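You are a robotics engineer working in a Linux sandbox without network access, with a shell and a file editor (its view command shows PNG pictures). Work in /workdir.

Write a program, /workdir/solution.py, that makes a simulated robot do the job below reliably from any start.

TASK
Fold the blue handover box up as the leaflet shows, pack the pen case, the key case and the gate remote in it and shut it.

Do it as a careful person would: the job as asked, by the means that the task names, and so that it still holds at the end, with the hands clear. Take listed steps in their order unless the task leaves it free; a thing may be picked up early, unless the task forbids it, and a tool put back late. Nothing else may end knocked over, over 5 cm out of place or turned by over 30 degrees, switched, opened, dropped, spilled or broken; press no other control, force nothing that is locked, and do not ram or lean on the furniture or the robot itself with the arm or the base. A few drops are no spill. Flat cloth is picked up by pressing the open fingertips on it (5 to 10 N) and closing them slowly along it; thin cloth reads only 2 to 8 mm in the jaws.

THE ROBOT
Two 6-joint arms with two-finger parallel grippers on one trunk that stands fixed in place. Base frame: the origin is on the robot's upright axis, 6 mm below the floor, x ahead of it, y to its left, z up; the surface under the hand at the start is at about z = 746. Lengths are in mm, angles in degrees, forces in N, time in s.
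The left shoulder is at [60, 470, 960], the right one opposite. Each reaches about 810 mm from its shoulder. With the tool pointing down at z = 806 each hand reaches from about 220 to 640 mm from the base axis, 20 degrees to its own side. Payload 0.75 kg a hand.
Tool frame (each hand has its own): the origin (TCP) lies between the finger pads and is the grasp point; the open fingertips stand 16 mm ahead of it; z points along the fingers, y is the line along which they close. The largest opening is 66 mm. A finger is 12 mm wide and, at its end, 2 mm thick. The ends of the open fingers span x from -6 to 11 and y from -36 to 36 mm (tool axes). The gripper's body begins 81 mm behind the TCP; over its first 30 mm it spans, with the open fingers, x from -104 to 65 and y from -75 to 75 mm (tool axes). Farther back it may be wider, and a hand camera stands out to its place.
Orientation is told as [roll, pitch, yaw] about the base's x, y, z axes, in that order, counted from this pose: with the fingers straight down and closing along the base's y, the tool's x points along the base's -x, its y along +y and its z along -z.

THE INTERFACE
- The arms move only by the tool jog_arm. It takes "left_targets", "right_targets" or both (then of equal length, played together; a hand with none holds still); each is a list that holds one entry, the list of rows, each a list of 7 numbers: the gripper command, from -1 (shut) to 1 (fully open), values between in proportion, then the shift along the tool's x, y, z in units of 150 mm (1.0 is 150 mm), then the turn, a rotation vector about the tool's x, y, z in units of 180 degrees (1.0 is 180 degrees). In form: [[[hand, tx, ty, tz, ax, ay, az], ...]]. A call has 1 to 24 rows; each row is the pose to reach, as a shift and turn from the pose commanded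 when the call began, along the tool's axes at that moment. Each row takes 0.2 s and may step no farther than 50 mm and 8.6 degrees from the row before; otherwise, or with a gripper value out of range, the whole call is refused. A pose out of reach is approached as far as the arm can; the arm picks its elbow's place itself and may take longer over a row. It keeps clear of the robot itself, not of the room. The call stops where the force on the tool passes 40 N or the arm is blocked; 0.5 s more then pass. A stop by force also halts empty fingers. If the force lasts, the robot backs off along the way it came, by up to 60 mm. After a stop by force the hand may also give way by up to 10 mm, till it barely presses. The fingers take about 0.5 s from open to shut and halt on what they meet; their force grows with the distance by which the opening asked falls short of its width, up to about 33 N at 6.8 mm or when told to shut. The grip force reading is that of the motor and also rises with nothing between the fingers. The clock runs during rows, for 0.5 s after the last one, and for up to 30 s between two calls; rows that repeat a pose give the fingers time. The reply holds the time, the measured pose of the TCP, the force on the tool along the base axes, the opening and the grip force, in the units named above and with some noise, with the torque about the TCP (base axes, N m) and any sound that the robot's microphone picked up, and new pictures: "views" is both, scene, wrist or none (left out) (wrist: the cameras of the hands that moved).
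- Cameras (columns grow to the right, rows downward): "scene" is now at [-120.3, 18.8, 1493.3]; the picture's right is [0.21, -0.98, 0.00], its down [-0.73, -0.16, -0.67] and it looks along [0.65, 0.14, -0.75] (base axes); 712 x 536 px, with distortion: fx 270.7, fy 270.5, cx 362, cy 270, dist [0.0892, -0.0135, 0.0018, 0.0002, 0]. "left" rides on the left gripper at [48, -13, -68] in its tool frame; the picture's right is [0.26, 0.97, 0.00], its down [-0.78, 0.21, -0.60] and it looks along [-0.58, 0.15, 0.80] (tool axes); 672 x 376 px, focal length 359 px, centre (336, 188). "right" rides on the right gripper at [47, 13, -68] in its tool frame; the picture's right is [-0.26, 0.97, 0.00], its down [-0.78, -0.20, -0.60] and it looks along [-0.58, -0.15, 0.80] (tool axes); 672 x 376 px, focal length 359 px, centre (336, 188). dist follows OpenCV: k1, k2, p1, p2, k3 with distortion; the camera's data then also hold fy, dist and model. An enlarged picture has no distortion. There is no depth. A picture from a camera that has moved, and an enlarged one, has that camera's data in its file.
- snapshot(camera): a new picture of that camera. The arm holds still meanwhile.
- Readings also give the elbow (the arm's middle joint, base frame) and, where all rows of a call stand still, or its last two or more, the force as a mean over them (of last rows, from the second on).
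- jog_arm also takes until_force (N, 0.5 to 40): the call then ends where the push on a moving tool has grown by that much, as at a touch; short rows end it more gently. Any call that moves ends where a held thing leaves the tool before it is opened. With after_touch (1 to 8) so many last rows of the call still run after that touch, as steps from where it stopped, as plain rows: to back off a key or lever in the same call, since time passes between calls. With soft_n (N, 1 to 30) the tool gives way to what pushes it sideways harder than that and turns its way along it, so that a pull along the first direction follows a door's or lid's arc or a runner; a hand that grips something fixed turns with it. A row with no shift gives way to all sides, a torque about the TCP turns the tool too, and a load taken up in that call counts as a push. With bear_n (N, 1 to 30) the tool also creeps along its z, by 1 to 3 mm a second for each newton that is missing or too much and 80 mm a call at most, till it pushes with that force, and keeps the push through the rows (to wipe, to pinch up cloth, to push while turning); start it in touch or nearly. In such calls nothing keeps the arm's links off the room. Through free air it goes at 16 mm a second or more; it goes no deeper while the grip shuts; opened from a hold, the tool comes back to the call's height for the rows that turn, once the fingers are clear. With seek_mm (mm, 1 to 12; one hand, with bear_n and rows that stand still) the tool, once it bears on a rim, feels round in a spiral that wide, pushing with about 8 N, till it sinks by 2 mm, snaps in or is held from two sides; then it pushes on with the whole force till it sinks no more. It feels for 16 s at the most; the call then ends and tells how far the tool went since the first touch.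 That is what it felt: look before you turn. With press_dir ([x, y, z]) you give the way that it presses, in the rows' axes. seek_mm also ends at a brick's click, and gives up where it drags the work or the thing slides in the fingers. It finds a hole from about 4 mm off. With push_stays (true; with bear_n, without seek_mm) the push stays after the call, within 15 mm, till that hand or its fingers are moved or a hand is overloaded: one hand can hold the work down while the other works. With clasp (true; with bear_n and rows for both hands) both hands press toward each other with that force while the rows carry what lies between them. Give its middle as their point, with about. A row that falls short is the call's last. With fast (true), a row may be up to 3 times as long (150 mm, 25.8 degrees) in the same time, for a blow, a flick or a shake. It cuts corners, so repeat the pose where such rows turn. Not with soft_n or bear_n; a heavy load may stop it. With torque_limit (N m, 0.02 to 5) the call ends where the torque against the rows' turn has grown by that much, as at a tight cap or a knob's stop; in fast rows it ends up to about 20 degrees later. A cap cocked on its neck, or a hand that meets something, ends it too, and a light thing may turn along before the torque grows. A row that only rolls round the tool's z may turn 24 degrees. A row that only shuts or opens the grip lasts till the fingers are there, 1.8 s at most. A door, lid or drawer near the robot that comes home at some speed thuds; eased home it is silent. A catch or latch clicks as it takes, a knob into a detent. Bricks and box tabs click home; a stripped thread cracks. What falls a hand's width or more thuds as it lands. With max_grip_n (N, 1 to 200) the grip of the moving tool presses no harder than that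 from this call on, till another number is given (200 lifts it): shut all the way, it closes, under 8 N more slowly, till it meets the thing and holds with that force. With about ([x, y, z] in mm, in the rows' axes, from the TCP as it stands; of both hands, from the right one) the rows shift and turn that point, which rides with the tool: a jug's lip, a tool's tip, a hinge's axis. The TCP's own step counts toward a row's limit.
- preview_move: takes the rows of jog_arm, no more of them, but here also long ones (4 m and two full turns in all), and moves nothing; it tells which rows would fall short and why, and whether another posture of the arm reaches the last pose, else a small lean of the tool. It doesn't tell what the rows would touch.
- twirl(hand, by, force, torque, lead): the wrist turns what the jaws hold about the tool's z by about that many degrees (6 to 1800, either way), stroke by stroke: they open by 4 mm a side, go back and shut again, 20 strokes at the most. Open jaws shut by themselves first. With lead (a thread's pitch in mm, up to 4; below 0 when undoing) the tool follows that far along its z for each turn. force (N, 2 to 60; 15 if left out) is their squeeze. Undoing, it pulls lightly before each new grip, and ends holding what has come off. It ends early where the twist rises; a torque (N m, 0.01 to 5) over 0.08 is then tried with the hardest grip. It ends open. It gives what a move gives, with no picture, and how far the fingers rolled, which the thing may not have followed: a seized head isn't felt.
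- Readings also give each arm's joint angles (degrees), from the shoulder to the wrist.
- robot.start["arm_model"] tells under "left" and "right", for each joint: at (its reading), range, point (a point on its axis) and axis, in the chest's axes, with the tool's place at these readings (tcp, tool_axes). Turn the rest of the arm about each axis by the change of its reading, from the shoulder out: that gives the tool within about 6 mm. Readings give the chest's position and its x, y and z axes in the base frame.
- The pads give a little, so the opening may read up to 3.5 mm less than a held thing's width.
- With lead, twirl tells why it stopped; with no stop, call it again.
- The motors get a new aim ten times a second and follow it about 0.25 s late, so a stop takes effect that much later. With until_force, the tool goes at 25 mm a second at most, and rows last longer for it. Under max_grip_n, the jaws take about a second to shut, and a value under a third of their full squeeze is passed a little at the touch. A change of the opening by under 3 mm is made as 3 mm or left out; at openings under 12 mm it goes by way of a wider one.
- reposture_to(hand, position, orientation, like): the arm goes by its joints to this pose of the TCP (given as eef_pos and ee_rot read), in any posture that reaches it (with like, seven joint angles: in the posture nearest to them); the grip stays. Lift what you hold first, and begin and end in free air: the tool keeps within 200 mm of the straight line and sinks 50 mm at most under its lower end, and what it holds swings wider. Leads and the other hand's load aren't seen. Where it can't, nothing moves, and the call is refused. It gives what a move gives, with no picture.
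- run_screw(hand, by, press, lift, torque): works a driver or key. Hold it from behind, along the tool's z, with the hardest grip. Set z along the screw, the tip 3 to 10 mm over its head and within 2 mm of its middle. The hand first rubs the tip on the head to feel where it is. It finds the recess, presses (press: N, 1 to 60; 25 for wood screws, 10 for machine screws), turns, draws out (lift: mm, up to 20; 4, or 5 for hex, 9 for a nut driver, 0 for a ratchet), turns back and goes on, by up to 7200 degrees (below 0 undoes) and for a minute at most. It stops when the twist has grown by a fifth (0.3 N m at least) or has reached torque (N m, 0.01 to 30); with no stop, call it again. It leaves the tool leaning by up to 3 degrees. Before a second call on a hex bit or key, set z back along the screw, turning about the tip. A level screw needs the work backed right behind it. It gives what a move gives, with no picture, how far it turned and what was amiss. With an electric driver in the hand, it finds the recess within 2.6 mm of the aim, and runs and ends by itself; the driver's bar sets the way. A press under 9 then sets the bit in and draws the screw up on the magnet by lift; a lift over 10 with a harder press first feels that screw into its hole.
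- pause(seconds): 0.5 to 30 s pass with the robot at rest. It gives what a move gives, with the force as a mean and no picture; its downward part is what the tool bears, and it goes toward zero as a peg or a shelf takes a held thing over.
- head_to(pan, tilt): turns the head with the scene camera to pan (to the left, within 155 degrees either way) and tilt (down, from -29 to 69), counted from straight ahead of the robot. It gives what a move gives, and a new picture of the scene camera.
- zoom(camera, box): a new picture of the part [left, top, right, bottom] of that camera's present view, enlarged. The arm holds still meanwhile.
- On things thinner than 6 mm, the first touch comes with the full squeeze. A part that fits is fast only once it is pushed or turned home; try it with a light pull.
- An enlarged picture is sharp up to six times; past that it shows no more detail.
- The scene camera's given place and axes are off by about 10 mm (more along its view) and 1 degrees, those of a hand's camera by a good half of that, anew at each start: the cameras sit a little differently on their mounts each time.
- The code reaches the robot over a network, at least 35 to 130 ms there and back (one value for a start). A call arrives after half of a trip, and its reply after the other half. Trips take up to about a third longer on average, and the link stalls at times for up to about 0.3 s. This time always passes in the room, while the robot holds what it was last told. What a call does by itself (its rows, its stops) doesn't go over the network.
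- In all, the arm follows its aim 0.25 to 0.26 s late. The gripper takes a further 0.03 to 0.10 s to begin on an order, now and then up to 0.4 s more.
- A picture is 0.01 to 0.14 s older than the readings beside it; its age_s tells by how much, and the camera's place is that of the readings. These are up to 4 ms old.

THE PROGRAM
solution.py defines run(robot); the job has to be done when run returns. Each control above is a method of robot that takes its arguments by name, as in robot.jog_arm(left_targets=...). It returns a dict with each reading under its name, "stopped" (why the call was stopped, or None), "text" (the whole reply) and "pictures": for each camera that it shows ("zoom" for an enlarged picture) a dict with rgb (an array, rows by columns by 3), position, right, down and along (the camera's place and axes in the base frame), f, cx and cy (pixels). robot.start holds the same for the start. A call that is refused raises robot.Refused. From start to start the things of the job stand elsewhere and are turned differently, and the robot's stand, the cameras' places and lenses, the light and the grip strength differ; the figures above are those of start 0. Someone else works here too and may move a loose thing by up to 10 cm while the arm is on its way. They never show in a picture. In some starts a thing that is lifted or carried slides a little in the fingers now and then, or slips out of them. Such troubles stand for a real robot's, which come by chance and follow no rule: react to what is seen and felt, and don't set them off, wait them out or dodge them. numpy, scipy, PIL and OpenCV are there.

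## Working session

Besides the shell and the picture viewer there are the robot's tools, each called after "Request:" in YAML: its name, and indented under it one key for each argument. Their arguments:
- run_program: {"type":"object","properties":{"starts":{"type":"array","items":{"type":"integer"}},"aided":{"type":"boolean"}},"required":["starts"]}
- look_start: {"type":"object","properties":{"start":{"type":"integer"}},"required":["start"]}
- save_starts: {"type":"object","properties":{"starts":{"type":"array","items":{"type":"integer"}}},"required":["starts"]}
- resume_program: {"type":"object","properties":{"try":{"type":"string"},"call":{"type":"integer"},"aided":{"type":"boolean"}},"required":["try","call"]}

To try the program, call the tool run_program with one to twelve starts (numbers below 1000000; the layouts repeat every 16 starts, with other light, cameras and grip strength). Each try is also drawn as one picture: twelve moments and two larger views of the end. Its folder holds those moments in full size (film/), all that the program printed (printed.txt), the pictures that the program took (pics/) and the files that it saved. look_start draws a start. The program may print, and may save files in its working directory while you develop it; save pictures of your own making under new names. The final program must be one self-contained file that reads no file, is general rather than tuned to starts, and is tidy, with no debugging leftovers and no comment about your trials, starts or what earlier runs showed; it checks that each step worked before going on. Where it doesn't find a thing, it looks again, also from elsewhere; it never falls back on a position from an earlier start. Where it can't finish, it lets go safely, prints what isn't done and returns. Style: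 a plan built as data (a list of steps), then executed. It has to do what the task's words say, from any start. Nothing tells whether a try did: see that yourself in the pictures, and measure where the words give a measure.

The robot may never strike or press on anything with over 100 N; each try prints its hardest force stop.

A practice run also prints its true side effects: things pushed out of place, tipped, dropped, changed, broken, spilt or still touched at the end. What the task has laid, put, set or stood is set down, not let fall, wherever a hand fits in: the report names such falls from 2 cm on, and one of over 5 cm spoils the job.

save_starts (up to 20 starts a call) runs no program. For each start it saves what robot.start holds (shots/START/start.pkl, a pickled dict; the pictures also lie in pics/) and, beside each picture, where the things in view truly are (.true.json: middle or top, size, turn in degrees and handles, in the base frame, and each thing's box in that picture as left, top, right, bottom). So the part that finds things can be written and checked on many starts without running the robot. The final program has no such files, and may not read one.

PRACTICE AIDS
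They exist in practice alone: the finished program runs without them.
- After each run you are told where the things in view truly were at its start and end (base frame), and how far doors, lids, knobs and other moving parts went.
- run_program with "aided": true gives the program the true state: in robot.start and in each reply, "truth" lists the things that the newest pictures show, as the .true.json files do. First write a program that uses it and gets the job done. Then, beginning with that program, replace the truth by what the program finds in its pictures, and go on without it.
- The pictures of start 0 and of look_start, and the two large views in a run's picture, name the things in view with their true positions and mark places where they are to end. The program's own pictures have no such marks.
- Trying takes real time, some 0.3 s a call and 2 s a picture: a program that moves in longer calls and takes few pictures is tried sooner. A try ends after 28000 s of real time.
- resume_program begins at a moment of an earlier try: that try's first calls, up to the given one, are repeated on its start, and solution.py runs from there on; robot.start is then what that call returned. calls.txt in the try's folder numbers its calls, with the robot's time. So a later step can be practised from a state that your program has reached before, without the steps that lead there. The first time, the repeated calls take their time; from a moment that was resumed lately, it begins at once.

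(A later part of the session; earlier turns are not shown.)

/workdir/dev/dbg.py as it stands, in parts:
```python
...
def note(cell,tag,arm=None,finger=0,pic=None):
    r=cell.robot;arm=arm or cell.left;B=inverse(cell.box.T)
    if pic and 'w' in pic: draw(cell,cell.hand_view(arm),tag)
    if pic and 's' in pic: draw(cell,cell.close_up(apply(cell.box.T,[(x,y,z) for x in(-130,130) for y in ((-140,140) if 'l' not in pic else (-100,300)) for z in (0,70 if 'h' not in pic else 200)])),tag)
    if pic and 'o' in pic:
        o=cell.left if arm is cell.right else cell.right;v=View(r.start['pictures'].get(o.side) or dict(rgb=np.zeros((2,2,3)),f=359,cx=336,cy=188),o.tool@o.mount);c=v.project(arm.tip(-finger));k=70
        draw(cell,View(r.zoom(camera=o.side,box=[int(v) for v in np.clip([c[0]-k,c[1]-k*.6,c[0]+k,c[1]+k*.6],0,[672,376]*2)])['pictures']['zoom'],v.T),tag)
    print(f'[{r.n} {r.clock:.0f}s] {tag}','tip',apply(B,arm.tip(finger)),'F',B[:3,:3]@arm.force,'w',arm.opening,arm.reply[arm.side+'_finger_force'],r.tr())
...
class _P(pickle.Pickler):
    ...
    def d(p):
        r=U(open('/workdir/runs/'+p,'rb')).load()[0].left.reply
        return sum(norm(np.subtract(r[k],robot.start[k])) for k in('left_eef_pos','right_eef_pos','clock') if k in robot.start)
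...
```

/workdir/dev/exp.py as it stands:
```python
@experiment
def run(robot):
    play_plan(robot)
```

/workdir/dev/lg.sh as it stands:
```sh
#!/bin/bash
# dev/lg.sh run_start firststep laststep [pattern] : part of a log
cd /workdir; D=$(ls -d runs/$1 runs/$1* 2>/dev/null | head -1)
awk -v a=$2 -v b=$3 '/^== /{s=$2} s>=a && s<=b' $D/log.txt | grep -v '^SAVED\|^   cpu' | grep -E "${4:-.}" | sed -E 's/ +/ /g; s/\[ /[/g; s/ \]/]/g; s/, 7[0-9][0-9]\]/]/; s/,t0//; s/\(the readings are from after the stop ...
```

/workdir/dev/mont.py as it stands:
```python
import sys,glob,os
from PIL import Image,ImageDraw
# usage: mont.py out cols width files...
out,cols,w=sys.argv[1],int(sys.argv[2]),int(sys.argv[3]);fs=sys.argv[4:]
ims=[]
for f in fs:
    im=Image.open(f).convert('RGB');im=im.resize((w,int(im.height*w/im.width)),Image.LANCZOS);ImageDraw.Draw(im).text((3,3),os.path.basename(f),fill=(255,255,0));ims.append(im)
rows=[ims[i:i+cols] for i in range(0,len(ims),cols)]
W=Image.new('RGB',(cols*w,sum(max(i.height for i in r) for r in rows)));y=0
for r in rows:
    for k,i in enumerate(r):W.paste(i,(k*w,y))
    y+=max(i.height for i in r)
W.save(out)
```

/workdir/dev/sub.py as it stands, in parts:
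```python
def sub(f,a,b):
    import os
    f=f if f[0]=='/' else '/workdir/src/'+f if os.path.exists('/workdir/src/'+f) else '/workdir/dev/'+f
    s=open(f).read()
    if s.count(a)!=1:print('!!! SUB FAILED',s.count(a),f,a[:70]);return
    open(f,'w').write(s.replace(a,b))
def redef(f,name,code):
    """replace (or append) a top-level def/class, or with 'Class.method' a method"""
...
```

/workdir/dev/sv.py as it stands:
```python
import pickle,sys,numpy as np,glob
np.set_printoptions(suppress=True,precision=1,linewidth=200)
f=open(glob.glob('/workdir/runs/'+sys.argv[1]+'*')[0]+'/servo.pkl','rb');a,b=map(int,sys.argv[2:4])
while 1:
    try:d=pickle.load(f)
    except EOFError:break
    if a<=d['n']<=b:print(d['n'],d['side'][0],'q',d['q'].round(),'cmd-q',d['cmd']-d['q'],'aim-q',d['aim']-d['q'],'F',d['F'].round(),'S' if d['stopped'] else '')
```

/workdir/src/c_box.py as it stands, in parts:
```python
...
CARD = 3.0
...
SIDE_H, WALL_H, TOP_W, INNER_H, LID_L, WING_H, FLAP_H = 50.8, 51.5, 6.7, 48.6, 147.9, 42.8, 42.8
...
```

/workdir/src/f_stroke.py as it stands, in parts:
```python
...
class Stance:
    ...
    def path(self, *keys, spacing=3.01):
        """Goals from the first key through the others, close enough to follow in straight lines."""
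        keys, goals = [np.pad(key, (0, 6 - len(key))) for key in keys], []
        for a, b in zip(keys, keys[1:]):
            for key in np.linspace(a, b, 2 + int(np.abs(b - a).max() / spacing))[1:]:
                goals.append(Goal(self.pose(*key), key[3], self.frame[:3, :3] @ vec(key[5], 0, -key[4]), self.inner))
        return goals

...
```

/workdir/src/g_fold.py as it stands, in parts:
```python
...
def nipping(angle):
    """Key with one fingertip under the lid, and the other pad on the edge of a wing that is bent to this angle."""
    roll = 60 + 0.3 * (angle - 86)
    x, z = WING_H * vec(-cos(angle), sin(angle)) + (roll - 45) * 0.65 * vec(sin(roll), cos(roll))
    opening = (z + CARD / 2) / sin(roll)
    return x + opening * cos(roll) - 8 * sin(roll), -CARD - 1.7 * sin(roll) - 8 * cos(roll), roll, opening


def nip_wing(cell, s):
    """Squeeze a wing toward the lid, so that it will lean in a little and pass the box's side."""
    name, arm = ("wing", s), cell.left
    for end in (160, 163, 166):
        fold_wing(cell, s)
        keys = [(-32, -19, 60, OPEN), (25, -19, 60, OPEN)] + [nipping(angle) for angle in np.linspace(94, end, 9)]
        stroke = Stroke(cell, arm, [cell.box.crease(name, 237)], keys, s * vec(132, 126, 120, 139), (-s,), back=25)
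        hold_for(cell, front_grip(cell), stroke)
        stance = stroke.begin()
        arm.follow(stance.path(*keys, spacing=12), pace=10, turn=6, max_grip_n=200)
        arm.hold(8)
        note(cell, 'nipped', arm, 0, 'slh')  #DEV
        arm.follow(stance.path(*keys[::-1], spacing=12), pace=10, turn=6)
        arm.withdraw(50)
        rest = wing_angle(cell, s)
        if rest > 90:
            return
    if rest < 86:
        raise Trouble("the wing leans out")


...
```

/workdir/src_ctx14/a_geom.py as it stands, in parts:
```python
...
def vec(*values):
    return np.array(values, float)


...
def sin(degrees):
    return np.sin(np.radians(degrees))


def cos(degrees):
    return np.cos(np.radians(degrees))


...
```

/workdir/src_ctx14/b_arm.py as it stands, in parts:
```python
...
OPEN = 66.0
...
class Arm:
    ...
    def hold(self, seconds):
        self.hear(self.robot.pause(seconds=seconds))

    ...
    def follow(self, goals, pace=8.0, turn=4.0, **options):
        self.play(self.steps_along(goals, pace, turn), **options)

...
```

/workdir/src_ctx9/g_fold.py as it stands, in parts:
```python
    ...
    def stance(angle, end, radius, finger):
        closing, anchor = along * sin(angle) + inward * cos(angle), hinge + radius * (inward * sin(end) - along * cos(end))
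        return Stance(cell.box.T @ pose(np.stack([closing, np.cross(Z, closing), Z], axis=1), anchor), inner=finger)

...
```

View /workdir/pics/m.png

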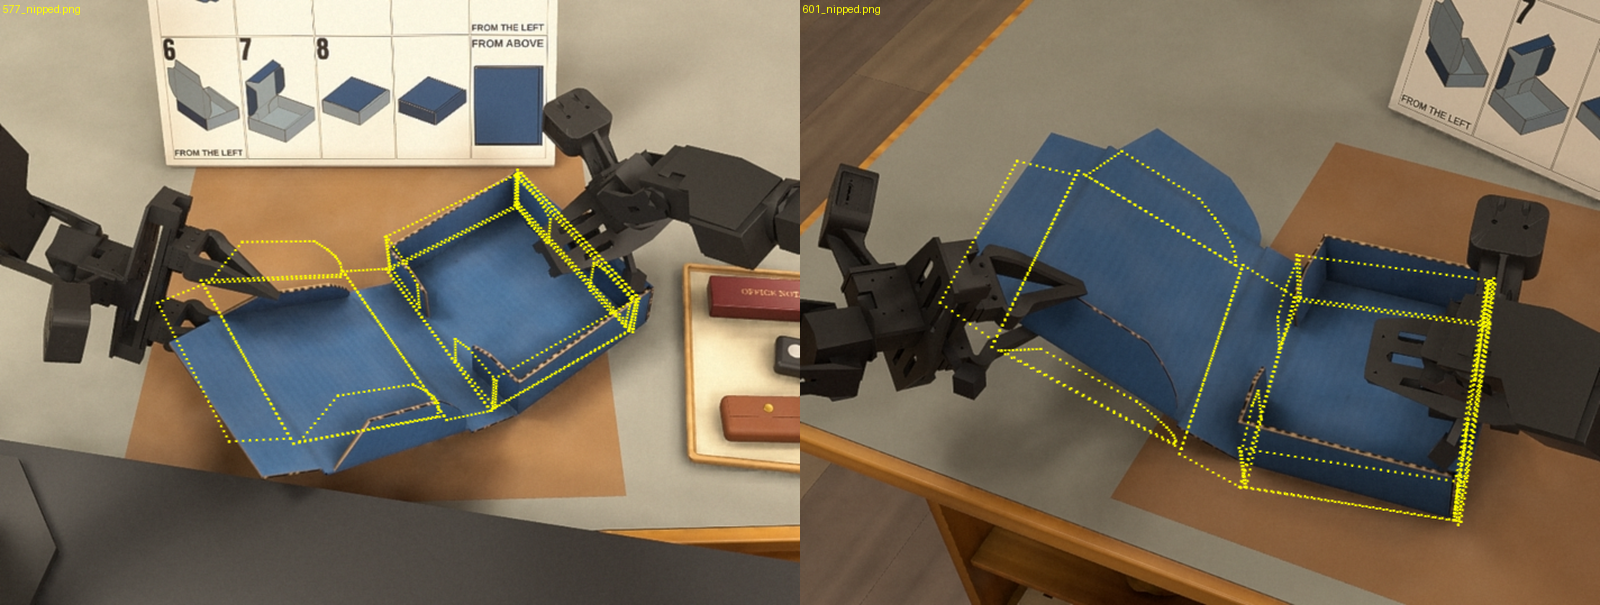

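```bash
cd /workdir && bash dev/ed.sh <<'E'
redef('g_fold.py','nipping','''def nipping(angle, slack=0):
    """Key with one pad on the edge of a wing that is bent to this angle, and the other fingertip so far short of the lid."""
    roll = np.interp(angle, (132, 160), (55, 78))
    along, closing = vec(sin(roll), cos(roll)), vec(-cos(roll), sin(roll))
    tip = vec(np.interp(angle, (132, 160), (58, 53)), -CARD)
    opening = (WING_H * vec(-cos(angle), sin(angle)) - (0, CARD / 2) - tip) @ closing
    return np.append(tip - slack * closing - 8 * along - (0, 1.5), (roll, min(OPEN, opening + slack)))
''')
sub('g_fold.py','''        keys = [(-32, -19, 60, OPEN), (25, -19, 60, OPEN)] + [nipping(angle) for angle in np.linspace(94, end, 9)]
''','''        # The open hand tips the wing in first, since an upright one would jam between the pads.
        tipping = nipping(115, 11)
        keys = [tipping - (88, 0, 0, 0), tipping] + [nipping(angle) for angle in np.linspace(115, end, 7)]
''')
sub('g_fold.py','''        arm.follow(stance.path(*keys, spacing=12), pace=10, turn=6, max_grip_n=200)
        arm.hold(8)
''','''        arm.follow(stance.path(*keys[:2], spacing=8))
        note(cell, 'tipped', arm, 0, 'slh')  #DEV
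        arm.follow(stance.path(*keys[1:], spacing=12), max_grip_n=200)
        arm.hold(8)
''')
sub('g_fold.py','''arm.follow(stance.path(*keys[::-1], spacing=12), pace=10, turn=6)''','''arm.follow(stance.path(*keys[::-1], spacing=12))''')
E
BOX=1 bash dev/lg.sh 098_start23 7 7 '.' | cut -c1-200 | head -24;  BOX=1 bash dev/lg.sh 098_start30 26 27 '.' | cut -c1-200 | head -42
```

```text
== 7 raise the second side
[157] look 300/334 [401. 94.] 38 R=-0.7(0.5)
 plan 0.3 [386. 109.] 48 [0.0, 0.0]
 stroke left -20.0 1 0 0.0
[165] clamp tip [-92.8 -13.8 23.4] F [-0.8 -1. -0.4] w 1.8 32.4 box[393, 102],38 L=93.8
[171] look 333/350 [386. 110.] 49 L=84.8(85.7)
 stroke left 0 -1 0 0.0
[179] pressed -1.0 tip [89.9 -1.3 2.5] F [-0.3 -3.1 16.] w 63.7 0.3 box[377, 117],48 L=85.6
 dip -0.4 -3.7 dip -1.2 -4.9[182] pinched -2.3 tip [91.3 -0.9 2.7] F [-0.9 -9.3 21.3] w 53.3 16.5 box[378, 118],48 
[184] held 14.5 tip [88.7 2.4 2.7] F [4.7 -1.5 21.3] w 49.3 5.5 box[375, 112],51 R=17.1
[187] look 467/527 [380. 102.] 51 R=3.2(4.5)
 stroke left 0 -1 0 0.0
[192] pressed -1.9 tip [90. 1.1 2.6] F [-1.5 5.1 30.1] w 63.7 1.1 box[372, 110],50 R=4.5
 dip -1.3 -3.6 dip -1.3 -4.8[195] pinched -2.7 tip [91.2 1.2 2.3] F [-1.3 -1.3 32.9] w 53.3 15.9 box[373, 110],50 
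[197] held 22.1 tip [89.7 1.9 3.2] F [7. 2.1 28.6] w 50.8 11.5 box[373, 107],52 R=30.3
[200] look 456/517 [380. 98.] 53 R=11.7(13.0)
 stroke left 0 -1 0 0.0
[204] pressed 0.4 tip [88.1 -2.9 2.5] F [-0.9 -2.3 19.9] w 64.1 0.9 box[372, 106],52 R=13.0
 dip 1.3 -1.2[206] pinched 0.5 tip [89.7 -2.6 2.6] F [-1.4 -3.1 22.3] w 54.7 15.1 box[373, 107],52 
[208] held 43.0 tip [87.2 3.4 3.8] F [7.1 -3.2 23.5] w 47.2 12.0 box[367, 100],55 R=54.5
[211] look 398/496 [377. 92.] 56 R=40.4(29.3)
 stroke left 0 -1 0 0.0
[214] pressed 0.6 tip [89.3 -0.1 2.7] F [0.5 0.1 22.5] w 54.4 0.1 box[369, 99],55 R=29.3
[215] shut tip [100. -0.6 9.3] F [7.6 8.2 26.7] w 28.4 27.8 box[368, 98],55 R=41.1
== 26 pack the key case
[762] look 624/745 [422. 55.] 29 
[763] sight key case scene 0.16
[764] sight key case scene 0.91 [275.5 -327.4 748.2] 83 inbox [-311.1 -265.6] true (array([281., -324., 757.]), -97.0)
 transfer -14 1 0.4 right 0
[767] sight key case right 0.95 [275.5 -324.4 748.2] 83 inbox [-309.7 -263.] true (array([281., -324., 757.]), -97.0)
[769] picked tip [-316.5 -269.7 9.4] F [-0.7 -0.4 4.] w 37.2 19.1 box[423, 65],29 
 TXT 771 stopped in row 1 (right hand): the held thing left the tool
While trying to pack the key case: the key case is not in the hand
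[775] trouble tip [124.8 473.4 307.7] F [2.6 -0.7 0.8] w 66.0 0.1 box[423, 65],29 
[782] look 626/745 [422. 54.] 29 
[783] sight key case scene 0.16
[784] sight key case scene 0.88 [269.5 -326.4 748.2] 83 inbox [-315.9 -261.9] true (array([274., -323., 757.]), -98.0)
 transfer -27 -1 1.2 right 0
[786] sight key case right 0.95 [268. -327.4 748.2] 82 inbox [-317.7 -262.1] true (array([274., -323., 757.]), -98.0)
[788] picked tip [-319.1 -264.7 11.6] F [-0.8 -0.8 3.4] w 37.5 19.9 box[423, 65],29 
[792] put tip [-36.8 -26. 9.7] F [-6.5 -4.4 6.8] w 37.5 19.8 box[423, 65],29 
[797] look 619/747 [422. 53.] 29 
[798] sight key case scene 0.84 [399.3 11.9 746.2] 28 inbox [-40.1 -24.5] true (array([403., 14., 755.]), 28.0)
== 27 pack the gate remote
[799] look 622/747 [422. 53.] 29 
[800] sight gate remote scene 0.08
[801] sight gate remote scene 0.94 [328.5 -383.9 748.2] 72 inbox [-295.1 -335.4] true (array([336., -381., 756.]), -109.0)
 transfer -40 1 2.4 right 0
[804] sight gate remote right 0.87 [327.5 -383.9 748.2] 70 inbox [-296. -334.9] true (array([336., -381., 756.]), -109.0)
[806] picked tip [-293.6 -331.8 11.9] F [-0.3 0.9 3.1] w 35.1 19.7 box[423, 64],29 
 TXT 808 stopped in row 9 (right hand): the held thing left the tool
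While trying to pack the gate remote: the gate remote is not in the hand
[811] trouble tip [131.3 473.3 307.6] F [1.1 -0.9 0.5] w 66.0 0.0 box[423, 64],29 
[818] look 623/747 [422. 53.] 29 
[819] sight gate remote scene 0.08
[820] sight gate remote scene 0.28
[821] sight gate remote scene 0.54 [402.4 -488.3 743.2] 48 inbox [-281.7 -462.6] true (array([417., -491., 757.]), 57.0)
[823] sight gate remote right 0.38 [402.5 -487.9 743.2] 63 inbox [-281.3 -462.3] true (array([417., -491., 757.]), 57.0)
[825] sight gate remote right 0.3
[827] sight gate remote right 0.26
[829] sight gate remote right 0.49 [225.3 185.4 743.2] -60 inbox [-107.2 211.8] true (array([417., -491., 757.]), 57.0)
While trying to pack the gate remote: the gate remote was not found
[830] trouble tip [131.3 473.3 307.6] F [1.1 0.2 0.7] w 66.0 0.1 box[423, 64],29 
[837] look 624/747 [422. 53.] 29 
[838] sight gate remote scene 0.08
[839] sight gate remote scene 0.29
```

```bash
cd /workdir && grep -B3 -A7 'is not in the hand' runs/0[6-9][0-9]*/log.txt | grep 'TXT\|not in the hand\|picked' | cut -c1-190 | sed 's/log.txt//;s/runs.//' | head -30; python3 dev/sv.py 098_start30 806 810 | cut -c1-200; sed -n '/^\[215/,$p' runs/098_start23/log.txt | cut -c1-220 | head -12;  python3 dev/sv.py 098_start23 214 226 | cut -c1-200; rm -f pics/m.png; python3 dev/mont.py pics/m.png 3 600 runs/098_start30/my/{0804,0821,0823}_item.png runs/098_start23/my/0211.png $(ls runs/098_start23/my/*_trouble.png | head -1) $(ls runs/098_start23/film/* | tail -2| head -1)
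```

```text
086_start0/-[641 1486s] picked tip [ -58.9 -209.    12. ] F [-5.2  0.3  2.2] w 0.0 8.9 box[427, 51, 748],29,t0 
086_start0/:While trying to pack the gate remote: the gate remote is not in the hand
086_start0/-[659 1515s] picked tip [ -94.5 -159.7   13.1] F [-1.8 -0.4  1.2] w 35.0 18.5 box[427, 51, 748],29,t0 
098_start30/-[769 1798s] picked tip [-316.5 -269.7    9.4] F [-0.7 -0.4  4. ] w 37.2 19.1 box[423, 65, 740],29,t0 
098_start30/-  TXT 771 stopped in row 1 (right hand): the held thing left the tool; the commanded pose is now the measured one
098_start30/:While trying to pack the key case: the key case is not in the hand
098_start30/-[788 1831s] picked tip [-319.1 -264.7   11.6] F [-0.8 -0.8  3.4] w 37.5 19.9 box[423, 65, 740],29,t0 
098_start30/-[806 1868s] picked tip [-293.6 -331.8   11.9] F [-0.3  0.9  3.1] w 35.1 19.7 box[423, 64, 740],29,t0 
098_start30/-  TXT 808 stopped in row 9 (right hand): the held thing left the tool; the commanded pose is now the measured one
098_start30/:While trying to pack the gate remote: the gate remote is not in the hand
806 r q [  -8.   22.  146.   87.   38. -160.] cmd-q [ 0.  -0.2 -0.4 -0.   0.1  0.3] aim-q [-0.1 -0.1 -0.1 -0.3  0.2  0.5] F [-1.  1.  3.] 
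807 r q [  -8.   18.  147.   82.   38. -153.] cmd-q [-0.1 -1.   0.3  0.3  0.7 -0.5] aim-q [-0.2  0.1  0.2  0.3  0.3 -0.7] F [ 3. -0. -4.] 
808 r q [ 11.  12. 121.  36.  45. -76.] cmd-q [ 30.8  23.3 -41.9 -41.6  -3.4  80.5] aim-q [ 30.7  23.7 -41.3 -41.4  -3.   80.3] F [2. 1. 0.] S
809 r q [ 58.  53.  60. -31.  34.  52.] cmd-q [-0.1 -0.7  0.2 -0.8 -0.6  0.8] aim-q [-0.2 -0.1  0.3 -0.4 -0.2  0.6] F [-1. -3.  2.] 
810 r q [ 58.  53.  60. -32.  34.  53.] cmd-q [-0.2 -2.   0.5 -0.7 -0.8  0.9] aim-q [-0.1 -0.1  0.3  0.2 -0.2  0. ] F [ 4.  6. -2.] 
[215 445s] shut tip [100.   -0.6   9.3] F [ 7.6  8.2 26.7] w 28.4 27.8 box[368, 98, 742],55,t0 R=41.1
[218 450s] look  381/480 [370.  77.] 55 R=41.0(30.7)
  stroke left 0 -1 0 0.0
[222 456s] pressed 0.7 tip [89.6  0.8  2.6] F [-0.8  0.3 22.7] w 54.4 0.4 box[361, 83, 742],54,t0 R=30.7
  TXT 223 stopped in row 17 (left hand): the force on the tool passed its limit at 40 N (the readings are from after the stop); the commanded pose is now the measured one
While trying to raise the second side: the left arm was stopped
[224 460s] trouble tip [96.   0.8  2.7] F [-0.6  1.2  3.1] w 13.3 2.1 box[360, 82, 742],54,t0 R=72.5
[230 470s] look FAILED 176/517 [367.  61.] 53 R=31.0
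[231 470s] look FAILED 175/517 [367.  61.] 53 R=30.9
[233 470s] look FAILED 158/530 [377.  53.] 53 R=32.4
While trying to raise the second side: the box does not look as it should
[234 470s] trouble tip [340.8 340.1 306. ] F [ 2.5 -2.5  1.1] w 65.9 0.1 box[346, 64, 758],51,t8 L~82.8 R~36.9
214 l q [-35.  40.  90.  -3.  51.  -1.] cmd-q [ 0.1  1.1  0.5  0.5 -0.2 -0.1] aim-q [ 0.3  0.2 -0.1 -0.8  0.   0.2] F [ 0.  0. 22.] 
215 l q [-35.  39.  89.  -2.  53.  -2.] cmd-q [-2.9  1.5 -0.  -0.7 -0.6 -2. ] aim-q [-2.7  0.9 -0.2 -0.9 -0.8 -1.5] F [-2. 11. 27.] 
216 l q [-35.  39.  89.  -7.  53.   1.] cmd-q [ 0.1 -2.1 -0.2 -0.   0.1 -0.3] aim-q [-0.   0.   0.2 -0.  -0.2  0.1] F [ 3. -2. -4.] 
217 l q [-35.  33.  88.  -7.  60.   0.] cmd-q [-0.1 -2.1 -0.8  0.2  0.3 -0.2] aim-q [-0.2 -0.   0.2  0.1  0.   0.4] F [-0. -1. -4.] 
219 l q [-36.  34.  87.  -3.  60.  -2.] cmd-q [-0.1 -0.2 -0.8 -0.1  0.  -0. ] aim-q [ 0.   0.1  0.1 -0.2  0.2  0.2] F [-2.  2.  1.] 
221 l q [-36.  40.  88.  -3.  53.  -2.] cmd-q [-0.1 -0.3 -0.1 -0.1 -0.2 -0.1] aim-q [ 0.  -0.  -0.  -0.2 -0.   0.1] F [1. 0. 1.] 
222 l q [-37.  41.  88.  -3.  52.  -2.] cmd-q [ 0.1  1.3  0.4  0.8 -0.2 -0.3] aim-q [ 0.2  0.3 -0.2 -0.9  0.  -0. ] F [-1. -0. 23.] 
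223 l q [-39.  41.  88.  -3.  53.  -4.] cmd-q [-0.7  0.8 -0.  -0.2 -0.  -0.8] aim-q [-0.6  0.1 -0.2 -0.6 -0.1 -0.6] F [-1.  0.  3.] S
225 l q [-39.  41.  88.  -3.  53.  -4.] cmd-q [-0.1 -1.2 -0.4 -0.  -0.2  0.1] aim-q [-0.1 -0.   0.  -0.  -0.2  0.1] F [-1.  2. -1.] 
226 l q [-39.  34.  87.  -3.  60.  -4.] cmd-q [ 0.1 -1.9 -1.  -0.2  0.2 -0.1] aim-q [ 0.2  0.1 -0.1 -0.1  0.  -0.2] F [ 1. -0. -4.] 
```

View /workdir/pics/m.png

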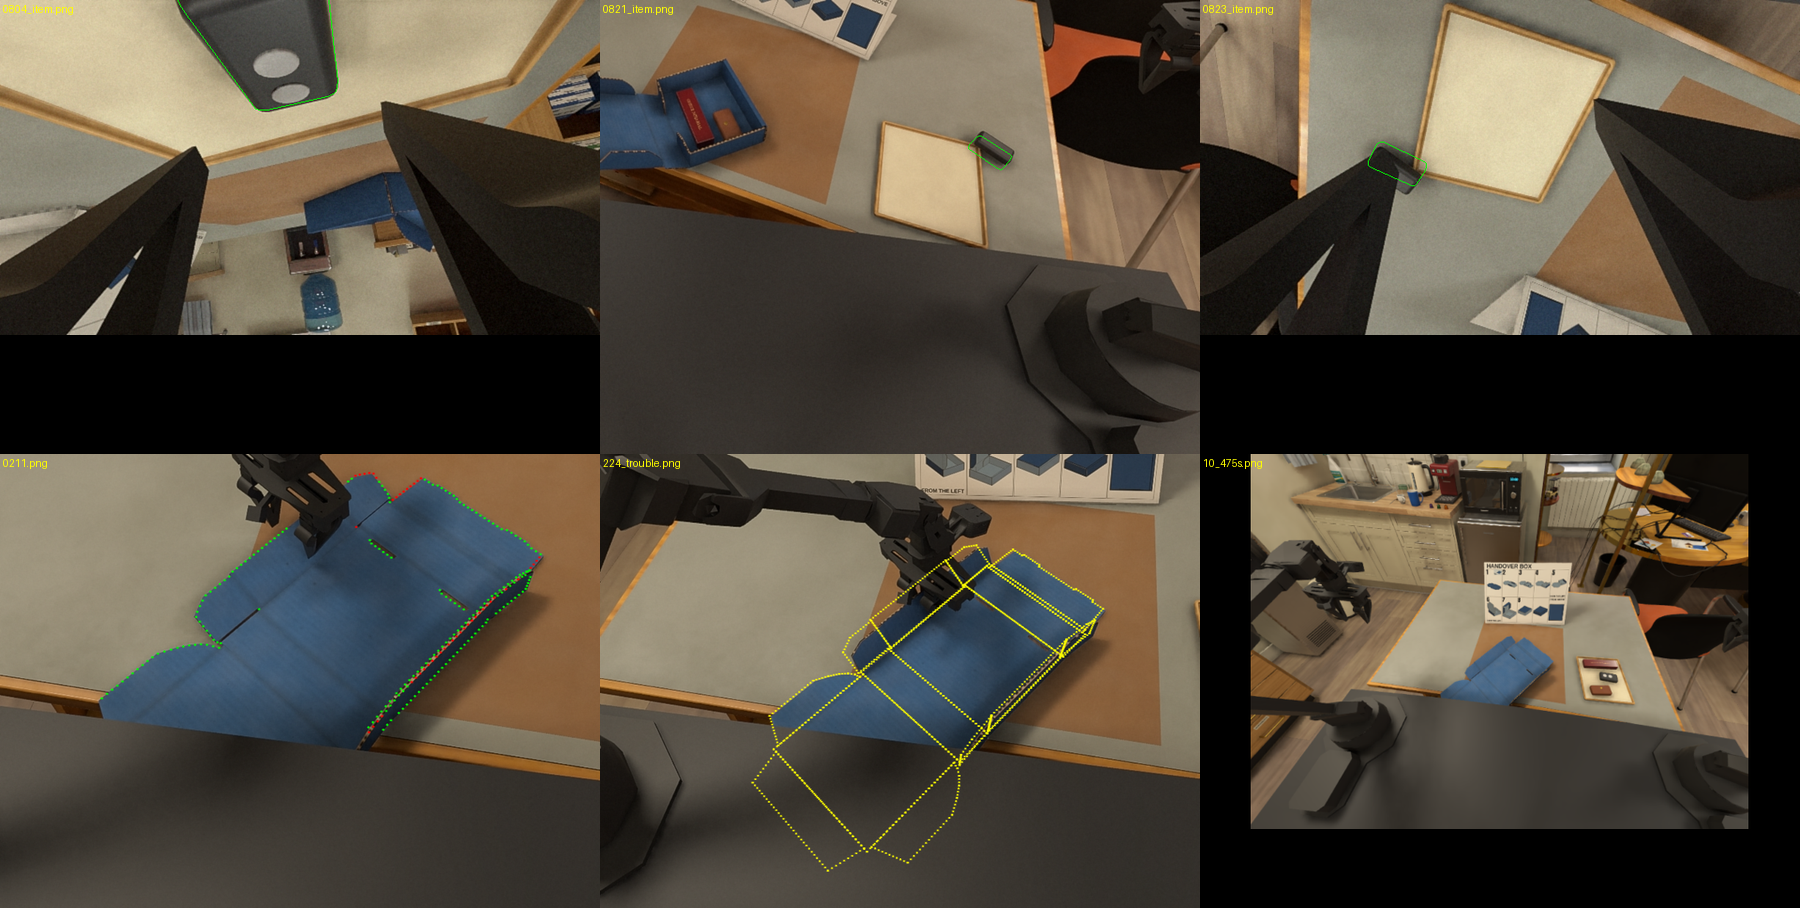

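```bash
cd /workdir && cat > dev/side.py <<'E'
import re,glob,sys
rows=[]
for f in sorted(glob.glob('/workdir/runs/'+sys.argv[1]+'/log.txt')):
    t=open(f).read()
    for m in re.finditer(r'== \d+ raise the \w+ side\n(.*?)(?=\n== |\Z)',t,re.S):
        cur=None
        for l in m[1].split('\n'):
            k=re.search(r'look  .* [LR]=(-?[\d.]+)\((-?[\d.]+)\)',l) and [(float(a),float(b)) for a,b in re.findall(r' [LR]=(-?[\d.]+)\((-?[\d.]+)\)',l) if float(b)<78]
            if k:
                if cur and cur['ev']:rows.append((cur['t'],cur['s'],cur['ev'],k[0][1]))
                cur=dict(s=k[0][0],t=k[0][1],ev='')
            elif cur:
                for w,c in((' held ','P'),(' shut ','S'),(' over ','O'),('was stopped','!')):
                    if w in l and 'TXT' not in l:cur['ev']+=c
lo=float(sys.argv[2])
print(' '.join(f'{t:.0f}/{s:.0f}{e}{a:.0f}' for t,s,e,a in sorted(rows) if t>lo or '!' in e))
E
python3 dev/side.py '09[268]_*' 6
```

```text
0/-1!P0 5/4!P8 5/5!P6 6/5P11 6/7P7 6/7P12 6/7P10 7/6P10 7/6P14 7/7P28 7/7P12 7/7P26 7/7P13 7/7P11 7/8P28 8/8P26 8/8!8 8/8P27 9/8P26 10/10P26 10/10P30 11/11P28 11/11P27 11/11P26 12/12P30 12/11P28 12/11P27 12/12P32 12/12P25 12/12PP47 12/12P29 12/13P29 12/11!P30 12/11P28 12/14P28 12/13P31 12/13P30 13/11P30 13/13P30 13/13P30 13/13P30 13/12P28 13/13P29 13/12P29 13/14PP48 13/13P30 13/13P33 13/12P30 13/14P31 14/13P30 14/14P32 14/12P27 14/14P32 14/13P31 14/13P32 14/13P30 14/15P33 14/13P28 14/15!!P36 15/15P33 25/25P40 25/26P39 25/26P38 26/25P42 26/27!P41 26/26!25 26/26P39 26/25P43 27/27P47 27/26P39 27/26P44 27/27P46 28/28P44 28/28P44 28/29P44 28/27P46 28/29P41 28/31P50 28/28P42 28/30P47 29/29P42 29/30P43 29/30P42 29/40S31 30/30P47 30/30P45 30/28P48 30/29P44 30/30P41 30/31P48 30/31P43 30/31P46 30/31!P48 30/29P38 30/31P48 30/33SO66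 31/31P48 31/32P43 31/30P50 32/32SO66 32/29P47 32/32SO66 32/33SO66 33/32P50 33/34SO67 33/34SO67 36/37SO66 38/49SO65 38/39SO65 39/48SO66 39/41SO66 39/37SO66 40/40SO67 41/42SO65 41/42SO66 41/45SO66 42/43SO66 42/44SO66 42/41SO66 42/43SO66 43/44SO66 43/47SO66 43/39SO66 43/44SO66 44/44SO66 44/46SO66 44/45SO66 44/46SO66 44/48SO66 45/48SO67 46/49SO66 46/47SO66 46/46SO67 47/34SO66 47/50SO66 47/48SO66 47/46SO66 47/50SO66 48/48SO67 48/48SO66 48/49SO66 48/49SO66 48/49SO66 50/50SO66 50/52SO66 50/53SO66
```

```bash
cd /workdir && bash dev/lg.sh 098_start21 15 16 '.' | cut -c1-150 | head -62
```

```text
== 15 crease the front wall's top
[398] look 310/359 [393. 213.] 15 LF=82.7(88.8) F=30.9(33.1) T=0.1(1.3) I=7.6(1.4)
 plan 1.5 [393. 108.] 25 [0.0, 0.4, 0.0]
[405] look 445/466 [394. 106.] 25 L=85.1(86.4) I=7.7(1.4)
 stroke left -15 -1 0 0.4
[411] look 527/582 [400. 109.] 24 I=8.1(1.3)
 stroke right -25 1 0 0.1
[420] bent tip [-5.3 -127.6 5.] F [-5.4 -4.7 11.] w 3.9 16.7 L=86.3 R=87.0 LF=81.1 RB=88.8 F=-0.0 T=65.5 I=39.4
[423] look 528/578 [401. 110.] 24 F=5.6(8.9) T=32.1(36.7) I=27.8(19.8)
== 16 roll the inner wall over into its slots
[424] look 524/577 [401. 110.] 24 F=5.7(8.9) T=31.8(36.7) I=28.0(19.8)
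 stroke right -25 1 1 0.1
[427] rolled -145,48 x0.0 tip [-11.1 -149.6 49.3] F [-6.6 -2.5 2.4] w 19.7 0.1 F=11.6 T=38.0
[428] rolled -129,58 x0.6 tip [-17.5 -119.2 60.5] F [6.8 -0.1 -3.7] w 40.7 0.1 F=31.9 T=46.5 I=23.8
[429] rolled -111,64 x-0.7 tip [-17.7 -107.8 62.6] F [-7.3 -4.3 3.] w 55.7 0.0 F=38.0 T=51.7 I=26.6
[430] rolled -85,64 x-1.1 tip [-17.6 -85.5 61.1] F [-9. -3.8 4.4] w 61.5 0.1 L=84.3 LF=82.4 F=50.0 T=63.3 I=32.5
[431] rolled -74,66 x-1.1 tip [-16.6 -72.1 64.9] F [-9.1 -5.3 3.3] w 41.9 2.0 L=82.9 R=86.0 F=56.9 T=61.7 I=34.2
[432] rolled -59,72 x-1.3 tip [-15.8 -57. 72.2] F [-10.2 -6. 1.5] w 45.6 1.5 L=82.0 LF=86.4 RF=87.4 F=73.8 T=49.9 I=27.7
[433] rolled -50,72 x-1.5 tip [-14.3 -49.6 72.3] F [-6.8 -5.4 2.7] w 49.1 0.7 LF=87.6 F=79.6 T=48.5 I=26.2
[434] rolled -44,70 x-1.5 tip [-14.2 -44.3 71.4] F [-8. -5.7 4.3] w 52.5 0.9 RF=88.6 RB=87.8 F=82.8
[435] rolled -40,54 x-1.5 tip [-16.4 -42.3 49.1] F [6.7 4.8 4.5] w 51.2 2.8 L=84.7 LF=88.5 T=59.2 I=48.8
[436] rolled -39,43 x-1.1 tip [-16.5 -46.2 33.2] F [4.8 4.2 1.4] w 46.8 2.1 L=86.8 F=86.3 I=73.7
[437] rolled -43,33 x-0.1 tip [-20.4 -45.4 24.2] F [4.9 3.5 1.5] w 41.7 0.9 F=87.6 T=65.3 I=76.7
[438] rolled -52,23 x0.2 tip [-21.5 -49.7 16.1] F [3.6 3.6 2.8] w 29.3 1.4 R=87.0 LF=89.4 I=88.4
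[439] rolled -64,17 x-0.2 tip [-21.3 -60.4 13.] F [-3.8 -0.8 2.9] w 18.1 3.2 RF=89.5 F=89.0 I=101.5
 TXT 440 stopped in row 4 (right hand): the held thing left the tool
 TXT 441 stopped in row 1 (right hand): the held thing left the tool
[443] rolled -73,16 x-0.8 tip [-21.5 -69.3 11.7] F [5.8 7.7 0.8] w 8.3 21.5 L=88.3 R=88.4 RB=89.1 F=90.0 T=68.9 I=111.2
[444] clamp tip [-21.5 -73.5 11.7] F [5.5 7.6 1.1] w 8.3 21.7 
[446] rocked 8 tip [-22.7 -73. 8.6] F [0.4 2.1 6.3] w 8.4 20.9 
[447] rocked 14 tip [-25.4 -73.2 4.2] F [3.8 2.3 6.3] w 8.4 21.6 
[451] clamp tip [-20.9 -73.7 14.5] F [0.9 3.1 0.3] w 8.3 22.4 T=64.5 I=115.3
[453] rocked 8 tip [-22.1 -73. 11.6] F [-0.4 0.5 7.5] w 8.3 21.9 
[454] rocked 14 tip [-24.3 -73.1 7.6] F [1.7 3. 8.1] w 8.3 21.7 
[455] rocked 20 tip [-27.1 -72.9 3.2] F [1.8 1.5 14.2] w 8.4 22.1 
[460] clamp tip [-19.8 -73.4 14.8] F [2.9 3.8 -0.3] w 8.3 21.4 T=62.3 I=117.3
[462] rocked 8 tip [-21.1 -73. 11.9] F [-1.1 1.2 7.4] w 8.3 22.5 
[463] rocked 14 tip [-22.9 -73.1 7.7] F [1.2 1.4 9.6] w 8.3 22.1 
[464] rocked 20 tip [-25.6 -72.8 3.1] F [1.1 0.4 15.1] w 8.4 22.3 
[467] opened tip [-24.8 -75.6 3.1] F [-3.1 -1.9 4.2] w 26.5 0.4 T=60.8 I=111.2
[472] top tip [-16.1 -71.5 54.4] F [12.9 6.9 21.5] w 0.0 16.1 L=89.6 R=89.6 LF=86.8 RF=86.8 F=49.6 T=41.0 I=80.6
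While trying to roll the inner wall over into its slots: the front wall has not locked
[483] trouble tip [-8.9 33.1 71.5] F [-1. -0.2 -4.2] w 0.0 17.5 L=86.2 R=86.0 LF=83.9 RF=84.2 RB=87.6 T=39.6 I=69.9
[489] look 660/736 [400. 110.] 24 F=50.7 T=34.7 I=74.9
 stroke left -15 -1 0 0.4
[495] look 541/612 [407. 112.] 23 
 stroke right -25 1 0.65 0.4
[501] rolled -59,72 x0.0 tip [-23.2 -49. 69.9] F [-5.3 -3.7 1.] w 45.8 1.0 L=84.4 LF=88.7 RF=88.9 F=84.4
[502] rolled -44,68 x-1.5 tip [-16.5 -44.5 67.3] F [-7.5 -6.1 3.1] w 48.9 0.6 F=86.4
[503] rolled -40,46 x-1.4 tip [-18.2 -41.8 42.3] F [-0.6 -2.3 0.8] w 45.1 0.9 L=86.3 F=82.2 T=41.8 I=78.4
[504] rolled -39,43 x-1.1 tip [-19.2 -43.4 35.2] F [-2.9 0.5 1.3] w 45.6 1.7 R=86.9 F=84.4 T=38.4 I=91.3
[505] rolled -43,33 x-0.5 tip [-21.5 -48.7 22.4] F [-6.8 -2.6 2.7] w 40.5 0.6 L=87.7 F=87.6 T=49.8 I=98.3
[506] rolled -52,23 x0.3 tip [-23.6 -50.8 17.1] F [-3.5 -2.5 2.3] w 29.5 0.9 T=52.6 I=101.2
[507] rolled -64,17 x0.1 tip [-22.4 -61.7 13.7] F [-5.8 -4.6 3.2] w 16.7 0.9 F=89.6 T=56.6 I=112.3
[508] rolled -73,16 x-0.3 tip [-21.5 -68.4 13.] F [-3.3 -1.4 0.8] w 9.7 2.6 LF=90.0 RF=90.0 T=60.0 I=118.7
[509] clamp tip [-21.4 -73.4 13.] F [-5.7 -1.2 1.8] w 8.3 20.5 F=90.5
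[511] rocked 8 tip [-23. -73.2 10.6] F [-1.1 -1.6 4.4] w 8.4 20.5 R=87.9
[512] rocked 14 tip [-25.2 -73.3 7.1] F [1.9 0.1 6.7] w 8.4 20.9 T=61.2
[513] rocked 20 tip [-28.2 -73.1 3.2] F [1. -0.4 13.5] w 8.4 20.7 I=117.7
[518] clamp tip [-20.8 -74.1 16.8] F [-1. -0.8 -8.1] w 8.4 12.9 T=60.1 I=119.4
[520] rocked 8 tip [-23.8 -73.8 13.] F [-2.2 -0.6 4.5] w 8.5 13.4 
[521] rocked 14 tip [-26.7 -73.9 8.2] F [-0.2 -1. 5.7] w 8.5 12.8 T=61.1 I=118.4
```

```bash
cd /workdir && wc -l src/*.py && ls dev && ls runs | tail -20 && cat dev/mk.sh
```

```text
   132 src/a_geom.py
   334 src/b_arm.py
   152 src/c_box.py
   276 src/d_vision.py
   238 src/e_cell.py
   274 src/f_stroke.py
   440 src/g_fold.py
   256 src/h_pack.py
    76 src/i_run.py
  2178 total
V.npy
__pycache__
dbg.py
dry.py
dry.sh
ed.sh
exp.py
exp_anchor.py
exp_back.py
exp_close.py
exp_couple.py
exp_front.py
exp_lift.py
exp_pinch.py
exp_roll.py
exp_tuck.py
exp_wings.py
fingerfit.py
flatfit.py
kinfit.py
lg.sh
lib0.py
maps.py
mats.py
mk.sh
mont.py
off.py
pinch.py
rect.py
servo.py
show.sh
shut.sh
side.py
sim.py
st.py
sub.py
sum.sh
sv.py
t1.py
trk.py
trk1.py
096_start26
096_start28
096_start29
096_start4
096_start7
096_start8
096_start9
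097_start1
098_start16
098_start17
098_start18
098_start21
098_start23
098_start24
098_start27
098_start30
098_start31
098_start35
098_start38
098_start42
#!/bin/bash
# dev/mk.sh < experiment  : solution.py = src + dbg + experiment
cd /workdir; cat > dev/exp.py; cat src/*.py dev/dbg.py dev/exp.py > solution.py; python3 -m py_compile solution.py
```

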